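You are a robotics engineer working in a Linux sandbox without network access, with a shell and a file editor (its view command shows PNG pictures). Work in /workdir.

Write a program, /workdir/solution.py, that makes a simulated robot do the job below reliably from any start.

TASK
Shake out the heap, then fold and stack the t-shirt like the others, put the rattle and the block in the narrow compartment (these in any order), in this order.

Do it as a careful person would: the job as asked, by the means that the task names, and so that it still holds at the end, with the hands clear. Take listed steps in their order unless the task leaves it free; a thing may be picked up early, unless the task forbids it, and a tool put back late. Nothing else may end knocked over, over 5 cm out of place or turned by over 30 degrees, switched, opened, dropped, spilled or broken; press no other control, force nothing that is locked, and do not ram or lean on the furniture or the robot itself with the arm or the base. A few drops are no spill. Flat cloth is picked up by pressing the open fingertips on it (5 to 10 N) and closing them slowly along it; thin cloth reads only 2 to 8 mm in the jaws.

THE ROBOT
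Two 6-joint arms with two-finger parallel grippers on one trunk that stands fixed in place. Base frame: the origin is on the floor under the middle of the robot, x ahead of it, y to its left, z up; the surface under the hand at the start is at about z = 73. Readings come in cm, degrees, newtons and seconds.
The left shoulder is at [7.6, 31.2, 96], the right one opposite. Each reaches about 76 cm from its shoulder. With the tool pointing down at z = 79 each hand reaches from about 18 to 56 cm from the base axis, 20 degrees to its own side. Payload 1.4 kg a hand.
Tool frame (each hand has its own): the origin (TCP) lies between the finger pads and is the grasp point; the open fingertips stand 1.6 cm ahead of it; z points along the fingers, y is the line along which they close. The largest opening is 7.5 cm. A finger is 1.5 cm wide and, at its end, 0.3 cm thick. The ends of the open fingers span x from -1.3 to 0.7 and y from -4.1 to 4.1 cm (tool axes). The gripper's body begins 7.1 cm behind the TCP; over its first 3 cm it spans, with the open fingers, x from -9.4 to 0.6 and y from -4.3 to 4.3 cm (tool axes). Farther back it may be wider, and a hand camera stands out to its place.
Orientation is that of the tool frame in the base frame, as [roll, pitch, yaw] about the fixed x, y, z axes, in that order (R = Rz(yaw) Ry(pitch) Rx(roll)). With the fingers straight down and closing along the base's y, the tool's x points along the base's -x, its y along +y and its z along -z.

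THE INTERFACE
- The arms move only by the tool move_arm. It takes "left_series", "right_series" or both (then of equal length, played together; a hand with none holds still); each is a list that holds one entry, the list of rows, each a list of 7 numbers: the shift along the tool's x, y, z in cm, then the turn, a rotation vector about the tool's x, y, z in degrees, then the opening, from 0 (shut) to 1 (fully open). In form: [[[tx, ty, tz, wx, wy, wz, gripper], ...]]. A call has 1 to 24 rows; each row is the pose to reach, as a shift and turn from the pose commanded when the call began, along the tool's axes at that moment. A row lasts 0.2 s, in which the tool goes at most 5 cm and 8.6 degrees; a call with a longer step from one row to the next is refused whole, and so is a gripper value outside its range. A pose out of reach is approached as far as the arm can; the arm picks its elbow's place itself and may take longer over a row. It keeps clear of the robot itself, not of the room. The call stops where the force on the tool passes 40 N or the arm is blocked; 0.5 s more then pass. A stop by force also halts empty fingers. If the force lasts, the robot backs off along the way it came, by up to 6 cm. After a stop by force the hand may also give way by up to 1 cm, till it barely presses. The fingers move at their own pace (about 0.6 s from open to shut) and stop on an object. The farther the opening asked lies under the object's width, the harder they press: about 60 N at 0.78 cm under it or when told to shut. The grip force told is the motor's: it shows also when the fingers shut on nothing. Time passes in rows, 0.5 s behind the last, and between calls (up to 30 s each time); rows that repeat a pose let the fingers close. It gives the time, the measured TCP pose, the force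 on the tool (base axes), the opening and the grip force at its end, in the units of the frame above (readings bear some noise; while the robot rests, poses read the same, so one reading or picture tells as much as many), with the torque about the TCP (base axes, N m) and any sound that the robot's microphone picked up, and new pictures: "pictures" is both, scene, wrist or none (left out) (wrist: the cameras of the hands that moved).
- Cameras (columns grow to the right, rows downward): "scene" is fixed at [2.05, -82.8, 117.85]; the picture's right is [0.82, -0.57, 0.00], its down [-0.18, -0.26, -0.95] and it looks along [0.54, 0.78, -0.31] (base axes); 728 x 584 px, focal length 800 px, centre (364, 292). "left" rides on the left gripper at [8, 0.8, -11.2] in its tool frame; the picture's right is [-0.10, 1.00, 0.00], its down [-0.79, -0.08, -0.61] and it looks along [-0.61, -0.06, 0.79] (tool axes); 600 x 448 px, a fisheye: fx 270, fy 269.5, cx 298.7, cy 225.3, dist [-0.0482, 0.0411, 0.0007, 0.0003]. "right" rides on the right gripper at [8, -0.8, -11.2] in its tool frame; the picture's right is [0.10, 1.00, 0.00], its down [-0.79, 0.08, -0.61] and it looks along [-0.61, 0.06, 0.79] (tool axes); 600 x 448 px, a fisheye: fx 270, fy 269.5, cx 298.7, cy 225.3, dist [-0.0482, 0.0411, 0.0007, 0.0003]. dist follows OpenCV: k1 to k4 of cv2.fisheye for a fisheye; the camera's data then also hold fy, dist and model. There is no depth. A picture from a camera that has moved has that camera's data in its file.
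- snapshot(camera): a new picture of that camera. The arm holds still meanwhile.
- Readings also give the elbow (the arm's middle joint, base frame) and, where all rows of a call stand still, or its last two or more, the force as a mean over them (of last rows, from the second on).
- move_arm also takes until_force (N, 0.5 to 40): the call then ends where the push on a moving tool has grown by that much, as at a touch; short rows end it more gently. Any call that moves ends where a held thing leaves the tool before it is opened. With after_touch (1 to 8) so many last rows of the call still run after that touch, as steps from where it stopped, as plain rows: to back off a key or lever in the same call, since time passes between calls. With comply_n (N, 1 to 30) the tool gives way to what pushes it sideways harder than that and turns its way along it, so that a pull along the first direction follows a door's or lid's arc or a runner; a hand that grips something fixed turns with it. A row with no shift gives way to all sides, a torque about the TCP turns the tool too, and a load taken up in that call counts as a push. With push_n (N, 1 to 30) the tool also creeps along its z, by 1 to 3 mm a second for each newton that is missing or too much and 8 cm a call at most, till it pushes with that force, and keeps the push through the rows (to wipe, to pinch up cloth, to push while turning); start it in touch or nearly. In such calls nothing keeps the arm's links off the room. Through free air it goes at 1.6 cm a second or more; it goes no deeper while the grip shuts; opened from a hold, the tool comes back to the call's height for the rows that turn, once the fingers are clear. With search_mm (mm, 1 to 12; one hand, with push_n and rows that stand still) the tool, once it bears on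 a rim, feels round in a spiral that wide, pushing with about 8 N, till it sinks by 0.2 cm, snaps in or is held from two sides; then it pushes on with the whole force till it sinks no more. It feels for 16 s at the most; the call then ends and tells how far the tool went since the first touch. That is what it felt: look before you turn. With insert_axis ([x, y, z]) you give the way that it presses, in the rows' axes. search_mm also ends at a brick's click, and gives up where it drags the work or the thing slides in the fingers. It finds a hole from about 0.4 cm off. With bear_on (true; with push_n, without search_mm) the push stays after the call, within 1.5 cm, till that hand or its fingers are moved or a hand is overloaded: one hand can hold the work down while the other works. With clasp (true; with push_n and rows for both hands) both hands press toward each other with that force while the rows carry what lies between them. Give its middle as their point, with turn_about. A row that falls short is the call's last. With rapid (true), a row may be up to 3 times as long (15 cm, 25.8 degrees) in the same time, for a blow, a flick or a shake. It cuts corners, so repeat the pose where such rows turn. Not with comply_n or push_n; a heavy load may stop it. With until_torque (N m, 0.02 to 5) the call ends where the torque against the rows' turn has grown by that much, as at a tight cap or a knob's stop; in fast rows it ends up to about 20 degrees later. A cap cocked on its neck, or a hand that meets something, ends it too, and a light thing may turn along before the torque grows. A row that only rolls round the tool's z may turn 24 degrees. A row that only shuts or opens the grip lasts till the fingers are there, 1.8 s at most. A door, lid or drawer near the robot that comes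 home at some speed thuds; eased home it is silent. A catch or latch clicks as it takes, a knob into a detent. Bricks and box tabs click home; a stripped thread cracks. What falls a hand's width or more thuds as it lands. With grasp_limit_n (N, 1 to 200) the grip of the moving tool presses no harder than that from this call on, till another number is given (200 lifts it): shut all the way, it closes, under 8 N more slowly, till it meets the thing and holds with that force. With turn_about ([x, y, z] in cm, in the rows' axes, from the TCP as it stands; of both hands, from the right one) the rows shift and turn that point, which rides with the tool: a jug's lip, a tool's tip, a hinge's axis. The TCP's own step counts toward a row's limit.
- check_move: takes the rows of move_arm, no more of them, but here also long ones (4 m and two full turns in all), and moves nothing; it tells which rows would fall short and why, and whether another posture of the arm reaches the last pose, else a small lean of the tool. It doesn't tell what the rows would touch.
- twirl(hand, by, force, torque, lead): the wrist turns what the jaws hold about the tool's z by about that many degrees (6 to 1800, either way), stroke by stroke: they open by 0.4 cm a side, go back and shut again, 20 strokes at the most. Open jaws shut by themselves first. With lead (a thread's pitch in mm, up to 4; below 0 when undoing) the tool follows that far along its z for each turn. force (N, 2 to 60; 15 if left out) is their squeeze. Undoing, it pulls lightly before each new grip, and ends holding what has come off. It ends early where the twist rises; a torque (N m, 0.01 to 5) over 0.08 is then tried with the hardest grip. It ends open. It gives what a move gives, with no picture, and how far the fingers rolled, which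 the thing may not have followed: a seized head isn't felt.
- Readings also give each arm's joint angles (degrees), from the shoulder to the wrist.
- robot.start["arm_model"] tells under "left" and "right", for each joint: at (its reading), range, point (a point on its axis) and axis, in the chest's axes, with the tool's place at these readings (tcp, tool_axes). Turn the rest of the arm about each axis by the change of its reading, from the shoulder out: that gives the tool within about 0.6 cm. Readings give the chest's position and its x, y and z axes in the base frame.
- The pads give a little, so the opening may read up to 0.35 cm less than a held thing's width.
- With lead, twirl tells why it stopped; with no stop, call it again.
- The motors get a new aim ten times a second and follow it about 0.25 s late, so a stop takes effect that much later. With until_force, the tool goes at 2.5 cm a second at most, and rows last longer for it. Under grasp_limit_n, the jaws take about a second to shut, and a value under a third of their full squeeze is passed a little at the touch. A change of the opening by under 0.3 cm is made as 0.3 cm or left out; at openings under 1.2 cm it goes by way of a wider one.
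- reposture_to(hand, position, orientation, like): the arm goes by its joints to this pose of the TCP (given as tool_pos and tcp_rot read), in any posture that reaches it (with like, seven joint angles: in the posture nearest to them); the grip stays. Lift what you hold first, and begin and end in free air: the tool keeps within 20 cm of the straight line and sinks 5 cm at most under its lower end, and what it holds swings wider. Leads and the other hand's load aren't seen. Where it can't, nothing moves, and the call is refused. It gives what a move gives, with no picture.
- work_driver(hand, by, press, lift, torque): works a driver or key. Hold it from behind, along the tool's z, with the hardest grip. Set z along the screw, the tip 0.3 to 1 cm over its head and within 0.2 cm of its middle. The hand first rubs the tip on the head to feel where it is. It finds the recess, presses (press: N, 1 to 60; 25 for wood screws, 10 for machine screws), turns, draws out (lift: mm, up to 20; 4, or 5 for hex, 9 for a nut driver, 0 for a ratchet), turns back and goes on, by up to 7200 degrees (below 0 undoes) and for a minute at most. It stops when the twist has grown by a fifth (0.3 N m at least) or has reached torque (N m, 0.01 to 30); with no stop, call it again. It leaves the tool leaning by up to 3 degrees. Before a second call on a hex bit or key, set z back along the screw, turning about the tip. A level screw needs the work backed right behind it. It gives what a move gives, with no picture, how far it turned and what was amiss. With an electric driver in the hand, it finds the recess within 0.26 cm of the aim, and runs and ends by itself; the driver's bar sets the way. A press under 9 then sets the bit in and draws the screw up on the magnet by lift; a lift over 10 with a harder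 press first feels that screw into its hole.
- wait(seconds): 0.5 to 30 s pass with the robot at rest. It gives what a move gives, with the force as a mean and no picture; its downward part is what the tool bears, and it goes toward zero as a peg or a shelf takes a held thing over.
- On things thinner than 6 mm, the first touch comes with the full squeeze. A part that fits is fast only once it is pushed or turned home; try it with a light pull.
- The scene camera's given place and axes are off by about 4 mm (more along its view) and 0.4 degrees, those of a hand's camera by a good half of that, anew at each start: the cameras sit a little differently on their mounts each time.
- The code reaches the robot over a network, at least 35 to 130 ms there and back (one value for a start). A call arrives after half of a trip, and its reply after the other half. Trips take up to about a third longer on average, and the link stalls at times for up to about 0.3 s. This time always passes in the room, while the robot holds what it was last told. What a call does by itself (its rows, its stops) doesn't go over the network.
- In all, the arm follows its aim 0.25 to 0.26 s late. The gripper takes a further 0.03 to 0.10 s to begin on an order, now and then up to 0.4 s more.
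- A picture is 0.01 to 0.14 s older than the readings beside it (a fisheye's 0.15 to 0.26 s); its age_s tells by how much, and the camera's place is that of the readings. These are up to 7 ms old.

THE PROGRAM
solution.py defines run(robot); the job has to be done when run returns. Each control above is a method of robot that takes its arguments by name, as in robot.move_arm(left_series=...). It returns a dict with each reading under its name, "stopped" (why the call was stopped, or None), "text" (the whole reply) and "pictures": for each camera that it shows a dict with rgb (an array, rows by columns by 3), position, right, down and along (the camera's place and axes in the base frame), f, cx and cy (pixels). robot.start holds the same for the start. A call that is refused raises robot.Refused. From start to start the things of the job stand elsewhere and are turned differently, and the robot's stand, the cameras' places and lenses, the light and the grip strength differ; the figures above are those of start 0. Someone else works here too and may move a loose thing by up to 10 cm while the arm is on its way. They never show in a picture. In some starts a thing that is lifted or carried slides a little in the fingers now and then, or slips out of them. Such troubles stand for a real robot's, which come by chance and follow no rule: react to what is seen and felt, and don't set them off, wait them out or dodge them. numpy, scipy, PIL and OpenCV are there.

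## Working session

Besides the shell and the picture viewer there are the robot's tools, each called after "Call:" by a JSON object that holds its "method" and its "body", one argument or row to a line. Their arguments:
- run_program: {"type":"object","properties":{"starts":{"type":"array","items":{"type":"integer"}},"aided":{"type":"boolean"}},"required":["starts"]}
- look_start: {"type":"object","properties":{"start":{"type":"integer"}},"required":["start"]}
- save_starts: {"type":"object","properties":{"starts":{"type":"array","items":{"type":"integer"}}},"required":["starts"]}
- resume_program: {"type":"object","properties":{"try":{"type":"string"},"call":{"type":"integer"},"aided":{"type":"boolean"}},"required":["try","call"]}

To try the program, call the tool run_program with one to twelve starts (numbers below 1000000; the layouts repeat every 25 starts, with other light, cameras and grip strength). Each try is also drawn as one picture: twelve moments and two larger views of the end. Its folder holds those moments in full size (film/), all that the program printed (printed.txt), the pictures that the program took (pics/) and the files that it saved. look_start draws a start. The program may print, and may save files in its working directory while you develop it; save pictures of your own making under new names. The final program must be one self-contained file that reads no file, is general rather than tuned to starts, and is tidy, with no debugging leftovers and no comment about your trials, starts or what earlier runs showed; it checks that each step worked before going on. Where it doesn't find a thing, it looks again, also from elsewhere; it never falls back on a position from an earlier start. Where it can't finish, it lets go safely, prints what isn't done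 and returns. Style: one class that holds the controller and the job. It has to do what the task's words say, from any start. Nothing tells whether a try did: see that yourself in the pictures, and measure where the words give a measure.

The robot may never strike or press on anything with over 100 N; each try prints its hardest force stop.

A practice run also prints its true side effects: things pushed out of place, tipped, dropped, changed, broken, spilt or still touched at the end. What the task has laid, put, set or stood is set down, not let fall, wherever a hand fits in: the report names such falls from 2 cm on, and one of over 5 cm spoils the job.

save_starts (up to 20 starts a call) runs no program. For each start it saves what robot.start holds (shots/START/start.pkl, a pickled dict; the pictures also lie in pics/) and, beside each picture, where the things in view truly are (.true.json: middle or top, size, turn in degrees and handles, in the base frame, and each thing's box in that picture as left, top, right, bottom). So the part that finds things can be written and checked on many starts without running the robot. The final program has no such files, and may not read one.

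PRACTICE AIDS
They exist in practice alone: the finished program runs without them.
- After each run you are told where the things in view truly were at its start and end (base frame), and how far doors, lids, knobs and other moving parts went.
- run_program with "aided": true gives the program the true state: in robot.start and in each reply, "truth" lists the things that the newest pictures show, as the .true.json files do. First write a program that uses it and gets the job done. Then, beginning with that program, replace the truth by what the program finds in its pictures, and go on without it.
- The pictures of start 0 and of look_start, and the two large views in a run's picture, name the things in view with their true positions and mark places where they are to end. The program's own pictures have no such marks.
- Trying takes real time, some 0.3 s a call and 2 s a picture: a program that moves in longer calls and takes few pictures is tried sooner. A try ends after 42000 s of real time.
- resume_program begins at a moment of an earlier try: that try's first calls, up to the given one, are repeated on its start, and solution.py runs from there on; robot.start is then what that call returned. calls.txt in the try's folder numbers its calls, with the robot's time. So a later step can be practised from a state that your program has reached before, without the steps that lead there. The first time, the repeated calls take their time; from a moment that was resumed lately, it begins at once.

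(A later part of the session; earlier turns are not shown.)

```bash
cd /workdir/dev; sed -n 1,290p s/p3.py
```

```text
    # ---- Planning ----

    @staticmethod
    def spare_reach(hand, points, closing=None, limit=74.0):
        """How much farther or nearer points could lie: for carrying, or for a pinch that closes along a direction."""
        out = at(points - ROOT[hand], 0)
        if closing is not None:
            limit = 52 + 15.5 * np.minimum(np.abs((unit(out) * left_of(closing)).sum(-1)) + 0.2, 1)
        return np.min([limit - length(out), length(out) - 19, outside(points, *BEAM_OUTLINE) - 7], 0)

    def plan_tray(self, bundle):
        """Where the tray has to stand for both hands to reach its pile, and how strained that is."""
        shifts = np.stack(combinations(np.arange(-24, 45, 1.5), np.arange(-24, 49, 1.5), [0]), 1)
        tray = self.tray[0] + shifts, self.tray[1]
        rim = corners(*tray, TRAY_SIZE)
        margins = [self.spare_reach(hand, spot(tray, -6.2 * SIDE[hand], PILE_IN_TRAY + ahead), limit=limit)
                   for hand in HANDS for ahead, limit in ((11.5, 74.5), (-5, 72))]
        margins += [58 - length(spot(tray, TOY_IN_COMPARTMENT["rattle"], COMPARTMENT_IN_TRAY) - ROOT["right"]),
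                    outside(spot(tray, 0, PILE_IN_TRAY), *BEAM_OUTLINE) - 14,
                    5 - outside(rim, *self.table, TABLE_SIZE).max(0), self.from_wall(rim).min(0),
                    outside(rim, *bundle, PILE_SIZE).min(0) - 2.5,
                    outside(corners(*bundle, PILE_SIZE)[:, None], *tray, TRAY_SIZE).min(0) - 2.5]
        cost = strain(margins) + 0.01 * length(shifts)
        return cost.min(), (tray[0][cost.argmin()], tray[1])

    def plan_shirt(self):
        """Where to lay the shirt: the middle of its hem and the direction of its collar."""
        right, ahead, angle = combinations(np.arange(-36, 25, 1.5), np.arange(-8, 7, 1.0), range(110, 261, 5))
        along = toward(angle)
        shirt = spot(self.table, right, ahead, 0) - 19 * along, along
        edge = spot(shirt, *SHIRT.T[..., None])
        margins = [1.5 - outside(edge, *self.table, TABLE_SIZE).max(0), self.from_wall(edge).min(0) - 2.5,
                   -outside(spot(shirt, 0, 39), *self.table, TABLE_SIZE),
                   outside(edge, *self.tray, TRAY_SIZE).min(0) - 3, outside(edge, *BEAM_OUTLINE).min(0) - 3,
                   self.spare_reach("left", spot(shirt, 3, 6), limit=70),
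                   self.spare_reach("right", spot(shirt, 16, 30), limit=71)]
        for hand in HANDS:
            side = SIDE[hand]
            margins += [self.spare_reach(hand, spot(shirt, 23 * side, 0), limit=77),
                        self.from_wall(spot(shirt, 23 * side, 0)) - 1,
                        self.spare_reach(hand, spot(shirt, 23 * side, 26), limit=70),
                        outside(spot(shirt, 23 * side, 22), *self.tray, TRAY_SIZE) - 3,
                        self.spare_reach(hand, spot(shirt, 6 * side, 3.3), limit=70.5)]
            margins += [self.spare_reach(hand, spot(shirt, 6 * side, y), along) for y in (19, 36)]
            margins += [np.max([self.spare_reach(either, spot(shirt, x * side, y), left_of(along)) for either in HANDS], 0)
                        for x, y in ((21, 27), (14, 4.5))]
        cost = strain(margins) + 0.004 * np.abs(angle - 180)
        best = np.argsort(cost)[:60]
        cost = cost[best] + [self.plan_tray((shirt[0][i] + 9.5 * along[i], along[i]))[0] for i in best]
        return shirt[0][best[cost.argmin()]], along[best[cost.argmin()]]

    # ---- The shirt ----

    def press(self, goals):
        """Come down on the table from above, till the fingertips press with a few newtons."""
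        self.reach({hand: (at(tip, TABLE_Z + 7.5), rot) for hand, (tip, rot) in goals.items()})
        self.lower(goals)

    def lower(self, goals):
        rows = {}
        for hand, (tip, _) in goals.items():
            out = at(tip - ROOT[hand], 0)
            beyond = min(2.7, 0.047 * length(out)) * (UP + 0.6 * unit(out))
            tips = at(tip, TABLE_Z + 0.2) + np.r_[np.outer([4, 1.8, 0.9, 0.4, 0], UP), -np.outer([0.25, 0.7, 1], beyond)]
            readings = self.room(hand, tips, np.array([self.pose(hand)[1]] * len(tips)))[0]
            rows[hand] = [(ROOT[hand] + tip, rot) for tip, rot in map(forward, readings)]
        self.send(rows)

    def pinch(self, grips, opening, lean):
        """Pinch cloth. A hand's grip is (point for the inner fingertip, inward direction, closing azimuth, slack)."""
        half = opening * JAWS / 2
        rots, cost = self.choose({hand: self.level(at(point - inward * half / 2, TABLE_Z + 0.2), closing, slack, lean)
                                  for hand, (point, inward, closing, slack) in grips.items()})
        if cost > NO_ROOM:
            raise RuntimeError("the shirt is out of reach")
        goals = {hand: (point - rots[hand][:, 1] * (rots[hand][:, 1] @ inward) * half, rots[hand])
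                 for hand, (point, inward, _, _) in grips.items()}
        self.opening.update(dict.fromkeys(grips, opening))
        self.press(goals)
        empty = list(grips)
        for again in range(3):
            if again:
                self.jaws(empty, opening)
                goals.update({hand: (goals[hand][0] + 0.8 * grips[hand][1], rots[hand]) for hand in empty})
                self.trace([{hand: (at(goals[hand][0], TABLE_Z + 5), rots[hand]) for hand in empty}])
                self.lower({hand: goals[hand] for hand in empty})
            self.jaws(empty, 0.0)
            empty = [hand for hand in grips if self.width(hand) < 0.08]
            if not empty:
                return {hand: (at(tip, TABLE_Z + 0.5), rot) for hand, (tip, rot) in goals.items()}
        raise RuntimeError("the cloth could not be pinched")

    def release(self, ways, opening):
        """Open the jaws and draw each hand out of the cloth, along its way and then up."""
        self.jaws(ways, opening)
        self.trace([{hand: (self.pose(hand)[0] + way + unit(way) * more + rise * UP, self.pose(hand)[1])
                     for hand, way in ways.items()} for more, rise in ((0, 0.8), (2, 3.5), (2, 10))], 3)

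    def turn_over(self, held, targets, height, tilt):
        """Carry pinched cloth in an arc to its targets. Returns the direction in which it went."""
        way = unit(at(sum(targets[hand] - held[hand][0] for hand in held), 0))
        self.trace([{hand: (tip + (targets[hand] - tip) * (1 - np.cos(t)) / 2 + height * np.sin(t) * UP,
                            about(left_of(way) * tilt * t / np.pi) @ rot) for hand, (tip, rot) in held.items()}
                    for t in np.linspace(0, np.pi, 9)[1:]], 2.8)
        return way

    def heap_grips(self, heap):
        """Grips on the two tips that stick out farthest from the heap toward either hand."""
        cloth = self.see_cloth(self.view_of(ring(at(heap, 75), 16)), 74)
        angles = np.arange(-60, 61, 2)
        ways = toward(azimuth(self.table[1]) + 108 + angles)
        way = ways[np.argmax(np.ptp(cloth @ ways.T, axis=0) - (angles / 35) ** 2)]
        left, right = farthest(cloth, way), farthest(cloth, -way)
        way = unit(left - right)
        cuff = cloth[length(cloth - left - 1.7 * left_of(way)) < 3].mean(0) - 0.5 * way
        inward = -toward(azimuth(way) + 22)
        return {"left": (cuff, inward, azimuth(inward), 90), "right": (right + 2.1 * way, 0.3 * way, azimuth(way) + 67, 45)}

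    def pick_heap(self, heap):
        """Take the heap by both sleeves, after passing the left one over if the left hand can't reach it."""
        for _ in range(3):
            grips = self.heap_grips(heap)
            cuff, inward, _, _ = grips["left"]
            if length(cuff - ROOT["left"]) < 65:
                break
            tip, rot = self.pinch({"right": grips["left"]}, 0.45, 10)["right"]
            pull = unit(unit(at(ROOT["left"] - cuff, 0)) - 0.5 * inward) * (length(cuff - ROOT["left"]) - 59)
            self.trace([{"right": (tip + pull * t + 1.2 * UP, rot)} for t in (0.2, 1)], 2.5)
            self.release({"right": 1.5 * unit(pull)}, 0.4)
            heap = heap + pull / 2
        return self.pinch(grips, 0.55, 15)

    def shake_out(self, held, shirt):
        """Hold the shirt up by its sleeves, shake it, and lay it down from the hem to the shoulders."""
        span, middle = held["left"][0] - held["right"][0], (held["left"][0] + held["right"][0]) / 2
        across = -left_of(shirt[1])
        swivel = wrap(azimuth(across) - azimuth(span))
        rots = {hand: tool(azimuth(rot[:, 1]) - 98 + swivel, 10) for hand, (_, rot) in held.items()}

        def station(half, ahead, z, *more):
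            tips = {hand: spot(shirt, half * SIDE[hand], ahead, z) for hand in HANDS}
            tips = {hand: self.within_reach(hand, tip) for hand, tip in tips.items()}
            best, _ = self.choose({hand: self.bent(hand, [tips[hand] + shift for shift in (0, *more)], rots[hand], across)
                                   for hand in HANDS})
            return {hand: (tips[hand], best[hand]) for hand in HANDS}

        rise = [{hand: (at(middle + (spot(shirt, 0, 21) - middle) * t, z) + SIDE[hand] * half * toward(azimuth(span) + swivel * t),
                        turn("z", swivel * t) @ held[hand][1]) for hand in HANDS}
                for t, z, half in ((0, 84, length(span) / 2), (0.3, 97, max(13.5, length(span) / 2)), (0.7, 105, 16))]
        self.trace(rise + [station(19, 21, 109), station(23, 21, 109, 4 * shirt[1], -4 * shirt[1])])
        half = length(self.measured("left") - self.measured("right")) / 2
        self.send({hand: [(self.aim[hand][0] + k * shirt[1], self.aim[hand][1]) for k in (4, -4, 4, -4, 0)]
                   for hand in HANDS}, rapid=True)
        self.trace([station(half, *place) for place in ((-1.5, 101), (3, 90.7), (17, 77), (26, 74))], 3.5)
        if min(map(self.width, HANDS)) < 0.05:
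            raise RuntimeError("a sleeve slipped out of the fingers")
        self.jaws(HANDS, 0.5)
        self.trace([{hand: (self.pose(hand)[0] + out * SIDE[hand] * across + rise * UP, self.pose(hand)[1]) for hand in HANDS}
                    for out, rise in ((1.5, 2.6), (2, 11))])

    def see_shirt(self, shirt, z=73.5):
        return self.see_cloth(self.view_of(spot(shirt, *SHIRT.T)), z)

    @staticmethod
    def align(cloth, shirt, body):
        """The shirt's frame, corrected by its hem and by the first cm of its sides."""
        for _ in range(2):
            x, y = within(shirt, cloth)
            hem = np.percentile(y[np.abs(x - np.median(x)) < 8], 0.7)
            levels = [level for level in range(3, body) if np.any(np.abs(y - hem - level) < 0.5)]
            middles = [np.percentile(x[np.abs(y - hem - level) < 0.5], [0, 100]).mean() for level in levels]
            slope, offset = np.polyfit(levels, middles, 1)
            shirt = spot(shirt, offset, hem, 0), unit(shirt[1] - left_of(shirt[1]) * np.clip(slope, -0.2, 0.2))
        return shirt

    def brush(self, shirt, strokes, z):
        """Hold the shirt down near its hem with the left hand and stroke it flat with the right."""
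        yaw, lean = combinations(range(-120, 121, 10), range(18, 47, 4))
        cost = 0.3 * np.abs(yaw) + np.abs(lean - 42)
        anchor, first = spot(shirt, 3, 5.5, TABLE_Z + 0.2), spot(shirt, *strokes[0][0], z)
        rots, _ = self.choose({hand: ([point, point + 6 * UP], tool(azimuth(shirt[1]) + 100 * SIDE[hand] + yaw, lean), cost)
                               for hand, point in zip(HANDS, (anchor, first))})
        self.opening = dict.fromkeys(HANDS, 0.0)
        self.reach({"left": (anchor + 6 * UP, rots["left"]), "right": (first + 6 * UP, rots["right"])})
        self.lower({"left": (anchor, rots["left"])})
        for start, end in strokes:
            stations = [{"right": (spot(shirt, *place, z + rise), rots["right"])}
                        for place, rise in ((start, 5), (start, 0.8), (start, 0), (end, 0), (end, 6))]
            self.trace(stations[:2], 3.5)
            self.trace(stations[2:], 2.5)
        self.shift(["left"], 9 * UP)

    def smooth(self, shirt):
        """Stroke the laid shirt till it lies open. Returns its frame and its points."""
        cloth = self.see_shirt(shirt)
        for z in (74.1, 73.7, 73.4):
            shirt = self.align(cloth, shirt, 10)
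            self.brush(shirt, [((-2.8, 10), (-5, 39)), ((-2, 15), (21, 33.5))], z)
            cloth = self.see_shirt(shirt)
            shirt = self.align(cloth, shirt, 19)
            x, y = within(shirt, cloth)
            if y.max() > 36:
                return shirt, cloth
        raise RuntimeError("the shirt does not lie open")

    def fold_edge(self, point, inward, target, opening, height):
        """Fold an edge of the shirt over, with the hand that gets at it best."""
        grip = point, inward, azimuth(inward), 30

        def effort(hand):
            option = self.level(at(point - inward * opening * JAWS / 2, TABLE_Z + 0.2), *grip[2:], 10)
            return self.choose({hand: option})[1] + abs(length(target - ROOT[hand]) - 40)

        hand = min(HANDS, key=effort)
        way = self.turn_over(self.pinch({hand: grip}, opening, 10), {hand: target}, height, 48)
        self.release({hand: way * (1 + height / 6)}, 0.3)

    def fold_sides(self, shirt, cloth):
        """Fold in the sleeves, then the corners of the hem. Returns the points of the strip."""
        for side, z in ((-1, 75.2), (1, 75.8)):
            out = spot((0, shirt[1]), 0.97 * side, -0.26, 0)
            point = farthest(cloth[np.abs(within(shirt, cloth)[1] - 27) < 2], out, 2) - 2.6 * out
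            x, y = within(shirt, point)
            self.fold_edge(point, -out, spot(shirt, 19.3 * side - x, y - 0.7, z), 0.5, 0.7 * (abs(x) - 8))
        for _ in range(5):
            cloth = self.see_shirt(shirt, 74)
            x, y = within(shirt, cloth)
            y -= y.min()
            width, side = max((np.percentile(side * x[y < 6], 99.5), side) for side in (1, -1))
            if width < 9.4:
                return cloth
            out = -side * left_of(shirt[1])
            point = farthest(cloth[np.abs(y - 4.5) < 0.7], out) - 3.2 * out
            self.fold_edge(point, -out, spot(shirt, 5.5 * side, within(shirt, point)[1] - 0.5, 74.6), 0.7, 3.5)
        raise RuntimeError("the shirt's sides stick out")

    @staticmethod
    def axis(cloth, along):
        """The frame at the rear end of an oblong of cloth, and its length."""
        for _ in range(2):
            y = cloth @ along
            rear, front = cloth[y < y.min() + 7.5].mean(0), cloth[y > y.max() - 7.5].mean(0)
            along = unit(front - rear)
        y = (cloth - rear) @ along
        return (rear + along * y.min(), along), np.ptp(y)

    def pinch_end(self, cloth, frame, inset, opening):
        """Pinch both corners at the rear end of an oblong; its left corner goes to the hand on that side."""
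        x, y = within(frame, cloth)
        sides = np.percentile(x[np.abs(y - 4.5) < 0.5], [0, 100]) + [2.5, -2.5]
        points = [spot(frame, side, y[np.abs(x - side) < 0.5].min() + inset) for side in sides]
        points.sort(key=lambda point: -point[1])
        return self.pinch({hand: (point, frame[1], azimuth(frame[1]), 30) for hand, point in zip(HANDS, points)}, opening, 33)

    def fold_in_half(self, shirt, cloth):
        """Lay the shoulders over onto the hem, so that the collar shows. Returns the bundle's frame."""
        top, size = self.axis(cloth, -shirt[1])
        held = self.pinch_end(cloth, top, 3.8, 0.65)
        targets = {hand: spot(top, 1.03 * within(top, tip)[0], size - 3.3, 75.3) for hand, (tip, _) in held.items()}
        way = self.turn_over(held, targets, 14, 0)
        self.release(dict.fromkeys(HANDS, 4 * way), 0.4)
        return spot(top, 0, size - PILE_SIZE[0] / 2), top[1]

    def see_bundle(self, bundle):
        return self.see_cloth(self.view_of(corners(*bundle, PILE_SIZE + 10)), 74.5)

    def stack(self, bundle, pile):
        """Lift the bundle by the corners of its fold and lay it on the pile, collar first."""
        cloth = self.see_bundle(bundle)
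        fold, size = self.axis(cloth, bundle[1])
        held = self.pinch_end(cloth, fold, 4.4, 0.9)
        hang, across = size - 4.6, left_of(pile[1])
        sides = {hand: within(fold, self.measured(hand))[0] for hand in HANDS}
        swivel = wrap(azimuth(pile[1]) - azimuth(fold[1]))
        lift = [{hand: (tip + fold[1] * hang * ahead + rise * UP, rot) for hand, (tip, rot) in held.items()}
                for ahead, rise in ((0.07, 0.42 * hang), (0.34, 0.82 * hang), (0.8, hang), (0.5, hang + 9.5))]
        lay = [{hand: self.within_reach(hand, spot(pile, sides[hand], size / 2 - hang * np.cos(t) + 2 * np.sin(t) ** 2,
                                                   79 + 0.93 * hang * np.sin(t))) for hand in HANDS}
               for t in np.radians([85, 70, 50, 30, 15, 0])]
        rots, _ = self.choose({hand: self.bent(hand, [lay[-1][hand], lay[-3][hand]], turn("z", swivel) @ held[hand][1], across)
                               for hand in HANDS})
        start, end = spot(fold, 0, 1.2 + 0.5 * hang), spot(pile, 0, size / 2 + 2)
        carry = [{hand: (spot((start + (end - start) * t, toward(azimuth(fold[1]) + swivel * t)), sides[hand], 0, 83 + hang - t),
                         about(t * rotation_vector(rots[hand] @ rot.T)) @ rot) for hand, (_, rot) in held.items()}
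                 for t in (0.33, 0.67, 1)]
        self.trace(lift + carry, 3)
        self.trace([{hand: (tips[hand], rots[hand]) for hand in HANDS} for tips in lay], 2.5)
        self.settle(lay[-1])
        self.release({hand: 1.2 * SIDE[hand] * across - 2.5 * pile[1] for hand in HANDS}, 0.45)
        self.stacked = True
```

```bash
cd /workdir/dev; sed -n 290,540p s/p3.py; cat wrap.py; cat build.sh; cat lg.py; cat sv.py tl.py pk.py
```

```text
        self.stacked = True

    # ---- The tray ----

    def find_tray(self):
        """Look at the tray afresh. Returns the view of it."""
        view = self.view_of(at(corners(*self.tray, TRAY_SIZE + 6), RIM_Z), ["right"])
        tray = self.see_tray([view]) or self.see_tray(self.survey())
        if tray is None:
            raise RuntimeError("the tray is not in view")
        self.tray = tray[0], tray[1] * np.sign(tray[1] @ self.tray[1])
        return view

    def clear_of_beam(self, tray, leeway):
        """A place within leeway of the given one at which the stack stays best clear of the robot's beam."""
        radius, angle = combinations(np.linspace(0, leeway, 8), range(0, 360, 15))
        moved = tray[0] + radius[:, None] * toward(angle), tray[1]
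        stack = spot(moved, *np.array(combinations((-9, -4, 0, 4, 9), (-14.5, -10, -5, 0, 5)))[..., None])
        cost = (radius + 5 * np.maximum(1.5 - outside(stack, *BEAM_OUTLINE).min(0), 0)
                + 20 * np.maximum(0.5 - self.from_wall(corners(*moved, TRAY_SIZE)).min(0), 0))
        return moved[0][cost.argmin()], tray[1]

    def slide_tray(self, goal):
        """Slide the tray by a side of its rim."""
        shift, swivel = goal[0] - self.tray[0], wrap(azimuth(goal[1]) - azimuth(self.tray[1]))
        path = [self.clear_of_beam((self.tray[0] + shift * t, toward(azimuth(self.tray[1]) + swivel * t)),
                                   length(shift) * t * (1 - t) * 1.5) for t in np.linspace(0, 1, 6)]
        options = []
        for right, ahead in ((-12.1, 13.5), (12.1, 13.5), (-12.1, 4), (12.1, 4), (-12.1, -7), (12.1, -7)):
            tips = [spot(tray, right, ahead, 74.3) for tray in path]
            points, rots, cost = self.level(tips[0], azimuth(self.tray[1]) + 90, 0, 10)
            cost = cost + self.crowding("right", [tips[-1], tips[-1] + 7 * UP], turn("z", swivel) @ rots)
            rots, cost = self.choose({"right": (points, rots, cost)})
            lever = abs((tips[0] - self.tray[0]) @ left_of(unit(shift)))
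            options.append((cost + lever + (ahead < 9) * (15 + 100 * self.stacked) + 10 * (right > 0), tips, rots["right"]))
        cost, tips, rot = min(options, key=lambda option: option[0])
        if cost > NO_ROOM:
            raise RuntimeError("the tray is out of reach")
        self.opening["right"] = 0.42
        self.reach({"right": (tips[0] + 9 * UP, rot)})
        self.trace([{"right": (tips[0] + 3 * UP, rot)}], 3)
        self.settle({"right": tips[0] + 3 * UP})
        self.shift(["right"], -3 * UP, step=1.5)
        self.jaws(["right"], 0.0)
        if 0.3 < self.width("right") < 1.5:
            self.tray = None
            try:
                self.trace([{"right": (tip, turn("z", swivel * t) @ rot)} for tip, t in zip(tips[1:], np.arange(1, 6) / 5)], 2)
            finally:
                self.tray = goal[0] + at(self.measured("right") - tips[-1], 0), goal[1]
        self.jaws(["right"], 0.33)
        self.shift(["right"], 9 * UP)

    def bring_tray(self, goal, tolerance):
        """Slide the tray till it is seen to stand at the goal. Returns the last view of it."""
        view = self.find_tray()
        for _ in range(3):
            if length(self.tray[0] - goal[0]) < tolerance and self.tray[1] @ goal[1] > 0.98:
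                break
            self.slide_tray(goal)
            view = self.find_tray()
        return view

    # ---- The toys ----

    def toy_grips(self, name, hand):
        """Fingertip points, rotations and costs of the ways in which a hand can take a toy."""
        middle, along = self.toys[name]
        sides, rolls = ((0, 180), (-20, 0, 20)) if name == "rattle" else ((0, 90, 180, 270), (0,))
        side, off, lean, roll = combinations(sides, range(-40, 41, 10), range(-20, 65, 7), rolls)
        yaw = azimuth(along) + side + off
        rots = about(toward(yaw) * roll[:, None]) @ tool(yaw, lean)
        tips = at(middle + 1.2 * rots[:, :, 2], middle[2] - 0.9)
        cost = (0.5 * np.abs(lean - 10) + off ** 2 / 20 + np.abs(roll)
                + self.crowding(hand, [tips, hover(tips, rots), tips + 12 * UP], rots))
        return tips, rots, cost

    def plan_carry(self, name, hand, places):
        """The best way for a hand to take a toy to one of the places (point, azimuths or None, cost)."""
        tips, rots, cost = self.toy_grips(name, hand)
        best, plans = np.argsort(cost)[:60], []
        for place, angles, extra in places:
            grip, angle, roll = combinations(best, range(0, 360, 20) if angles is None else angles,
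                                             (-20, -10, 0, 10, 20) if name == "rattle" else (0,))
            held_along = azimuth(rots[grip][:, :, 1]) - 90
            turns = about(toward(angle) * roll[:, None]) @ turn("z", angle - held_along)
            down, there = place + turns @ (tips[grip] - self.toys[name][0])[..., None] @ [1], turns @ rots[grip]
            total = (cost[grip] + extra + np.abs(roll) + 100 * np.abs(there[:, 2, 1]) ** 2
                     + self.crowding(hand, [down, down + 12 * UP], there))
            i = total.argmin()
            plans.append((total[i], hand, (tips[grip[i]], rots[grip[i]]), (down[i], there[i]), (place, toward(angle[i]))))
        return min(plans, key=lambda plan: plan[0])

    def find_toy(self, name):
        """Look for a toy where it was last known to be, and then everywhere."""
        last = self.toys.pop(name, None)
        if last is not None:
            self.toys.update(self.see_toys(self.view_of(ring(last[0], 17)), None))
        for sweep in (0, 1):
            if name not in self.toys:
                self.note_toys(self.survey(sweep))
        if name not in self.toys:
            raise RuntimeError(f"the {name} was not found")

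    def carry_toy(self, name, places, hands=HANDS):
        """Pick a toy up and set it down at one of the places."""
        for _ in range(5):
            cost, hand, (tip, rot), _, _ = min((self.plan_carry(name, hand, places) for hand in hands), key=lambda plan: plan[0])
            if cost > NO_ROOM:
                raise RuntimeError(f"the {name} is out of reach")
            self.opening[hand] = 1.0
            self.reach({hand: (hover(tip, rot), rot)})
            seen = self.see_toys(self.look([hand])[0], None).get(name)
            if seen is None or length(seen[0] - self.toys[name][0]) > 3:
                self.find_toy(name)
                continue
            self.toys[name] = seen
            cost, _, (tip, rot), (down, there), result = self.plan_carry(name, hand, places)
            if cost < NO_ROOM and self.take_toy(name, hand, tip, rot):
                break
            self.find_toy(name)
        else:
            raise RuntimeError(f"the {name} could not be picked up")
        self.travel({hand: (down + 12 * UP, there)})
        self.trace([{hand: (down + 3.5 * UP, there)}], 3)
        self.settle({hand: down + 3.5 * UP})
        self.shift([hand], -3.5 * UP, step=1.0)
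        self.jaws([hand], min(1.0, (self.width(hand) + 1.6) / JAWS))
        self.shift([hand], 2 * UP - 2 * there[:, 2], 12 * UP - 2 * there[:, 2], step=3)
        self.toys[name] = result

    def take_toy(self, name, hand, tip, rot):
        """Grip a toy and lift it. Returns whether it is held."""
        self.opening[hand] = 0.7 if name == "rattle" else 1.0
        near = (tip + hover(tip, rot)) / 2
        self.trace([{hand: (hover(tip, rot), rot)}, {hand: (near, rot)}])
        self.settle({hand: near})
        self.shift([hand], tip - near, step=1.5)
        self.jaws([hand], 0.0)
        held = 0.7 < self.width(hand) < 4.4
        if not held:
            self.jaws([hand], 1.0)
        self.shift([hand], 12 * UP, step=3)
        return held and self.width(hand) > 0.7

    def free_places(self, name, taken, wanted):
        """Places for a toy on the bare table, away from the taken rectangles and as near as may be to a point."""
        points = spot(self.table, *combinations(range(-52, 53, 3), range(-19, 18, 3)), MIDDLE_Z[name])
        taken = taken + [(*toy, TOY_SIZE[other]) for other, toy in self.toys.items() if other != name]
        gap = np.min([outside(points, *area) for area in taken + [(*self.tray, TRAY_SIZE), BEAM_OUTLINE]], 0)
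        places = []
        for hand in HANDS:
            cost = (15 * np.maximum(TOY_SIZE[name][0] / 2 + 5 - gap, 0) + 0.3 * length(points - wanted)
                    + 3 * np.maximum(np.abs(length(points - ROOT[hand]) - 38) - 12, 0))
            places += [(points[i], None, cost[i]) for i in np.argsort(cost)[:6:2]]
        return places

    def make_room(self, heap, shirt):
        """Set aside the toys that lie where the shirt or the tray will be."""
        tray = self.plan_tray((spot(shirt, 0, 9.5), shirt[1]))[1]
        taken = [(spot(shirt, 0, 10), shirt[1], (20, 32)), (spot(shirt, 0, 28), shirt[1], (22, 48)),
                 (heap, self.table[1], (22, 24)), (*tray, TRAY_SIZE)]
        for name in sorted(self.toys, key=lambda name: -length(self.toys[name][0] - heap)):
            if min(outside(corners(*self.toys[name], TOY_SIZE[name]), *area).min() for area in taken) < 3:
                self.carry_toy(name, self.free_places(name, taken, self.toys[name][0]))

    def packed(self, name):
        compartment = spot(self.tray, 0, COMPARTMENT_IN_TRAY), self.tray[1], (7.7, 23.4)
        ends = TOY_SIZE[name][:2] - 3.5
        return name in self.toys and outside(corners(*self.toys[name], ends), *compartment).max() < -0.5

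    def pack_toy(self, name):
        """Put a toy into the compartment, by way of the table between the arms if no hand reaches both."""
        if name not in self.toys:
            self.find_toy(name)
        for _ in range(3):
            angles = azimuth(self.tray[1]) + np.array([90, -90] if name == "rattle" else [-30, -15, 0, 15, 30, 165, 180, 195])
            places = [(spot(self.tray, TOY_IN_COMPARTMENT[name], COMPARTMENT_IN_TRAY, MIDDLE_Z[name] + 0.6), angles, 0)]
            if min(self.plan_carry(name, hand, places)[0] for hand in HANDS) < 130:
                break
            self.carry_toy(name, self.free_places(name, [], ROOT["right"] + 38 * toward(40)))
        self.carry_toy(name, places)
        self.toys.update(self.see_toys(self.find_tray(), None))
        if not self.packed(name):
            raise RuntimeError(f"the {name} is not in the compartment")

    # ---- The job ----

    def let_go(self):
        """Set down whatever the hands hold, open them and raise them."""
        try:
            holding = [hand for hand in HANDS if self.opening[hand] == 0 and self.width(hand) > 0.08]
            poses = {hand: self.pose(hand) for hand in holding}
            if holding:
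                self.trace([{hand: (at(tip, min(tip[2], self.ground(tip) + 1.5)), rot) for hand, (tip, rot) in poses.items()}], 2.5)
        except (RuntimeError, self.robot.Refused) as trouble:
            print(f"Could not lower the hands: {trouble}")
        self.jaws(HANDS, 0.75)
        for hand in HANDS:
            if self.pose(hand)[0][2] < 88:
                self.shift([hand], (90 - self.pose(hand)[0][2]) * UP, step=2.5)

    def ground(self, point):
        if self.tray is None or outside(point, *self.tray, TRAY_SIZE) > 0:
            return TABLE_Z
        return PILE_Z + 2 * self.stacked if within(self.tray, point)[1] < 9 else TABLE_Z + 0.6

    def attempt(self, step, *arguments, tries=3):
        """Do a step; where it fails, let go and begin it anew."""
        for left in reversed(range(tries)):
            try:
                return step(*arguments)
            except (RuntimeError, self.robot.Refused) as trouble:
                print(f"{step.__name__}: {trouble}")
                self.let_go()
                if not left:
                    raise

    def fold_shirt(self, heap, shirt):
        self.shake_out(self.pick_heap(heap), shirt)
        shirt, cloth = self.smooth(shirt)
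        return self.fold_in_half(shirt, self.fold_sides(shirt, cloth))

    def work(self):
        heap = self.take_stock()
        self.home = self.tray
        shirt = self.plan_shirt()
        self.attempt(self.make_room, heap, shirt)
        bundle = self.attempt(self.fold_shirt, heap, shirt, tries=1)
        view = self.attempt(self.bring_tray, self.plan_tray(bundle)[1], 2.5)
        self.attempt(self.stack, bundle, self.see_pile(view), tries=1)
        self.finish()

    def finish(self):
        self.find_tray()
        for name in TOYS:
            self.attempt(self.pack_toy, name)
        self.attempt(self.bring_tray, self.clear_of_beam(self.home, 2.5), 1.8)


def run(robot):
    GiftPacker(robot).work()


import os, pickle, sys, time, traceback
START = int((os.getcwd().split("start") + ["0"])[1].split("_")[0].split("/")[0])
def _stage():
    f = sys._getframe(); n = []
    while f:
        if hasattr(GiftPacker, f.f_code.co_name) and not f.f_code.co_name.startswith("_"): n.append(f.f_code.co_name)
        f = f.f_back
    return [x for x in n[::-1] if x not in ("run", "send", "drive", "trace", "attempt", "work", "fold_shirt", "finish")]
class _Spy:
    def __init__(s, robot): s.robot = robot; s.start = robot.start; s.Refused = robot.Refused; s.file = open("log2.pkl", "wb"); s.n = 0; s.t0 = time.time()
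    def put(s, **e): pickle.dump(dict(e, n=s.n, stage=_stage()), s.file); s.file.flush()
    def move_arm(s, **kw):
        st = _stage(); own = "pictures" in kw
        if not own and st:
            if st[-1] in ("shake_out", "stack", "turn_over"): kw["pictures"] = "both"
            elif st[-1] == "lower" or st[-2:] in (["pinch", "jaws"], ["take_toy", "jaws"], ["carry_toy", "jaws"], ["slide_tray", "jaws"]): kw["pictures"] = "wrist"
        r = s.robot.move_arm(**kw); s.n += 1; q = {k: v for k, v in r.items() if k != "text"}; g = s.g
        q["pictures"] = {c: dict(p, rgb=cv2.imencode(".png" if own else ".jpg", p["rgb"])[1]) for c, p in (r.get("pictures") or {}).items()}
        s.put(kind="move", kw=kw, r=q, aim=dict(g.aim), wall=time.time() - s.t0, cpu=time.process_time(),
              state=dict(table=g.table, tray=g.tray, toys=dict(g.toys), joint_error=dict(g.joint_error), root=dict(g.root), stacked=g.stacked))
        return r
def _watch(name):
    f = getattr(GiftPacker, name); static = isinstance(GiftPacker.__dict__[name], staticmethod)
    def small(x):
        if isinstance(x, np.ndarray) and x.size > 200 or isinstance(x, SimpleNamespace): return None
        return [small(y) for y in x] if isinstance(x, (tuple, list)) else x
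    def _w(self, *a, **k):
        out = f(*a, **k) if static else f(self, *a, **k)
        self.robot.put(kind=name, args=small(a), out=small(out)); return out
    _w.__name__ = name; setattr(GiftPacker, name, _w)
def run(robot):
    for n in "plan_shirt align axis pinch turn_over see_pile see_tray heap_grips take_toy stack slide_tray carry_toy".split():
        if hasattr(GiftPacker, n): _watch(n)
    spy = _Spy(robot); spy.put(kind="start", r=robot.start); g = spy.g = GiftPacker(spy)
    for step in ("work", "finish"):
        try:
            getattr(g, step)(); break
        except Exception:
            tb = traceback.format_exc(); spy.put(kind="error", text=tb); print("EXC", tb[-120:])
            if "in finish" in tb: break
cd /workdir/dev; cat s/p1.py s/p2.py s/p3.py $@ > ../solution.py; python -m py_compile ../solution.py && wc -l ../solution.py
import sys,pickle,glob,os
exec(compile(''.join(open(f'/workdir/dev/s/p{i}.py').read() for i in (1,2,3)),'sol','exec'))
np.set_printoptions(precision=1,suppress=True,linewidth=220,legacy='1.25')
def starts(run,arg='all'): return [p.split('start')[1] for p in sorted(glob.glob(f'/workdir/runs/{run}_start*'),key=lambda p:int(p.split('start')[1].split('_')[0])%25)] if arg=='all' else arg.split(',')
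class Log:
    def __init__(s,run,start):
        s.E=[];f=open(f'/workdir/runs/{run}_start{start}/log2.pkl','rb');s.name=start
        try:
            while 1: s.E.append(pickle.load(f))
        except Exception: pass
        s.M={e['n']:e for e in s.E if e['kind']=='move'};s.g=GiftPacker(SimpleNamespace(start=s.E[0]['r'],Refused=KeyError))
    def at(s,n):
        e=s.M[n];g=s.g;g.__dict__.update({k:(dict(v) if isinstance(v,dict) else v) for k,v in e['state'].items()});g.reading=e['r'];g.aim=dict(s.M.get(n+1,e)['aim']);return g
    def pic(s,n,c): p=s.M[n]['r']['pictures'][c];return dict(p,rgb=cv2.imdecode(p['rgb'],1))
    def hands(s,n): return [h for h in HANDS if h+'_series' in s.M[n]['kw']]
    def view(s,n,h=None): h=h or s.hands(n)[0];return s.at(n).interpret(h,s.pic(n,h))
    def find(s,*words): return [n for n,e in s.M.items() if all(any(x in e['stage'] for x in w.split('|')) for w in words)]
    def truth(s,n,name):
        for k in list(range(n,0,-1))+list(range(n,len(s.M))):
            T=[t for t in s.M[k]['r'].get('truth') or [] if name in t['name']]
            if T: return max(T,key=lambda t:t.get('centre',[0,0,0])[2])
    def rec(s,kind): return [e for e in s.E if e['kind']==kind]
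    def top(s,n,frame,z,half,W,h=None):
        h=h or s.hands(n)[0];g=s.at(n);p=s.pic(n,h);eye,ax=g.camera(SimpleNamespace(hand=h,joints=g.joints(h,True)));u=(np.arange(W)-W/2)*2*half/W
        im=cv2.remap(p['rgb'],to_pixels(p,(spot(frame,u[None],-u[:,None],z)-eye)@ax.T),None,cv2.INTER_CUBIC).astype(float)
        im=np.clip(im*150/max(30,np.median(im)),0,255).astype(np.uint8);cv2.putText(im,f'{s.name}:{n}{h[0]}',(2,14),0,.5,(255,0,0),1)
        return im,lambda X:tuple(int(W/2+k*v*W/2/half) for k,v in zip((1,-1),within(frame,X)))
def sheet(rows):
    n=max(map(len,rows));z=0*next(r[0] for r in rows if r);cv2.imwrite('/tmp/v.png',np.vstack([np.hstack(r+[z]*(n-len(r))) for r in rows])[...,::-1])
def grid(ims,c): sheet([ims[i:i+c] for i in range(0,len(ims),c)])
"""sv.py RUN starts [first count]: rectified shirt views with the next pinches"""
from lg import *
rows=[];first=int(sys.argv[3]) if len(sys.argv)>3 else 0;N=int(sys.argv[4]) if len(sys.argv)>4 else 9;per=max(1,6//N);W=1920//(N*per)
for s in starts(*sys.argv[1:3]):
    L=Log(sys.argv[1],s);sh=L.rec('plan_shirt')[0]['out'];row=[];ns=L.find('look','see_shirt|see_bundle|heap_grips|see_heap');st=L.find('stack')
    ns+=[n for n in L.find('look','find_tray') if st and n>st[-1]][:1]
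    for n,m in list(zip(ns,ns[1:]+[9999]))[first:][:N]:
        S=L.M[n]['stage'];fr,z,half=(spot(sh,0,19),sh[1]),73.7,26
        if 'pick_heap' in S: fr,half=(np.array(L.truth(n,'green')['centre']),L.M[n]['state']['table'][1]),20
        if 'see_bundle' in S: fr,z,half=(spot(sh,0,10),-sh[1]),74.5,18
        if 'find_tray' in S: fr,z,half=L.M[n]['state']['tray'],78.3,21
        im,px=L.top(n,fr,z,half,W)
        for k in L.find('lower'):
            if n<k<m:
                g=L.at(k)
                for h in L.hands(k): p,R=g.pose(h,g.joints(h,True));y=R[:,1]*g.width(h)/2;cv2.line(im,px(p-y),px(p+y),(255,0,0) if h=='right' else (0,0,255),2)
        row.append(im)
    rows.append(row+[np.zeros((W,W,3),np.uint8)]*(N-len(row)))
grid(sum(rows,[]),N*per)
"""tl.py RUN start first last | word"""
from lg import *
for s in starts(*sys.argv[1:3]):
  L=Log(sys.argv[1],s)
  for n in (range(int(sys.argv[3]),int(sys.argv[4])+1) if sys.argv[3].isdigit() else L.find(*sys.argv[3:])):
    if n not in L.M: break
    e=L.M[n];g=L.at(n);r=e['r'];o=f"{s}:{n} {r['clock']:.0f} {'.'.join(e['stage'][:1]+e['stage'][1:][-2:])}"
    for h in L.hands(n): o+=f" |{h[0]} {g.measured(h)} d{g.measured(h)-g.pose(h)[0]} F{np.int32(r[h+'_force'])} w{r[h+'_grip_width']} q{np.int32(g.joints(h,True))}"
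    o+=''.join(f' !{k}:{v}' for k,v in r.items() if 'out of reach' in k or 'sound' in k or k=='stopped' and v)[:230]
    print(' '.join(o.replace('[ ','[').split()))
"""pk.py RUN cols start:n:cam[:f] ..."""
from lg import *
cols=int(sys.argv[2]);W=min(728,1920//cols);H=int(W*.77);ims=[];C={}
for a in sys.argv[3:]:
    s,i,c=a.split(':')[:3]
    if s not in C: C={s:Log(sys.argv[1],s)}
    try: im=C[s].pic(int(i),dict(l='left',r='right',s='scene')[c])['rgb']
    except Exception: im=np.zeros((400,600,3),np.uint8)
    if c!='s' and a.count(':')==2: im=im[:310,100:500]
    im=cv2.resize(im,(W,H),interpolation=cv2.INTER_AREA if im.shape[1]>W else cv2.INTER_CUBIC);cv2.putText(im,a,(4,16),0,.55,(255,0,0),2);ims.append(im)
grid(ims,cols)
```

```bash
cd /workdir/dev; ls /workdir/runs | tail -30; python sv.py 020 0,3,16,18,22,4 0 6
```

```text
018_start247
018_start272
018_start297
018_start47
018_start72
018_start97
019_start0
019_start1
019_start10
019_start16
019_start19
019_start24
019_start25
019_start3
019_start4
019_start6
019_start8
019_start9
020_start0
020_start10
020_start15
020_start16
020_start18
020_start20
020_start22
020_start3
020_start4
020_start6
020_start8
020_start9
```

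View /tmp/v.png

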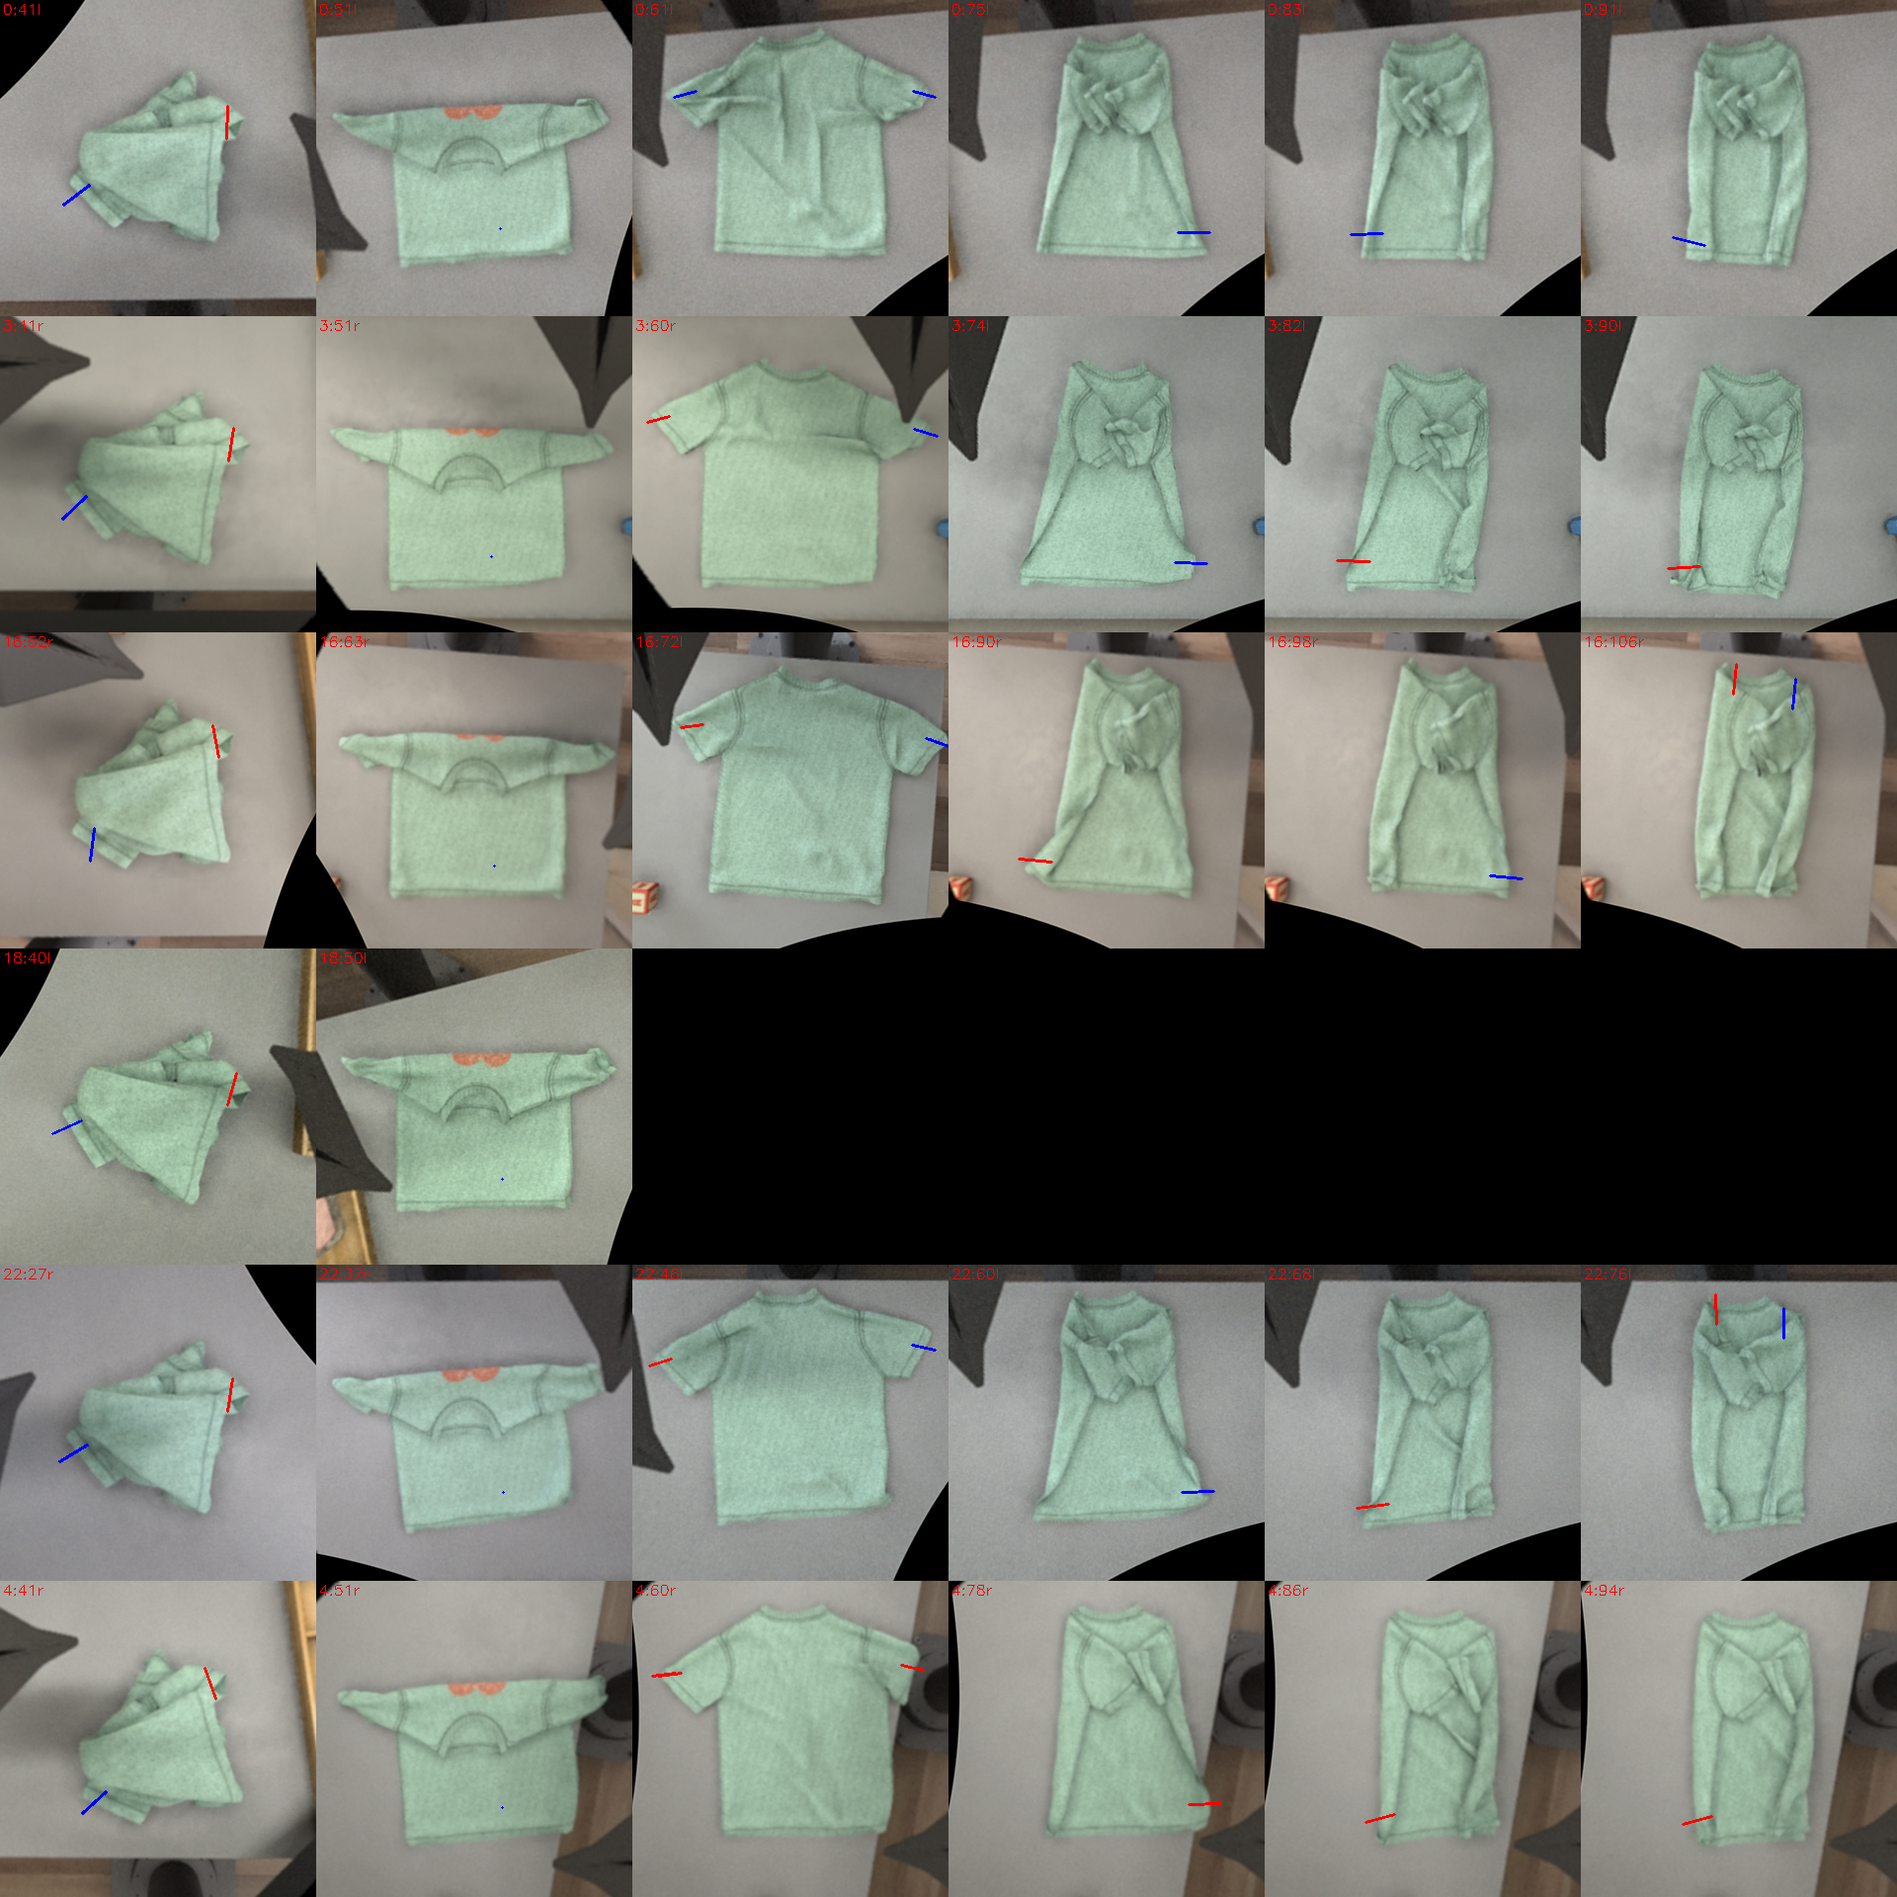

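```bash
cd /workdir/dev; python sv.py 020 6,8,9,10,15,20 1 6
```

```text
(no output)
```

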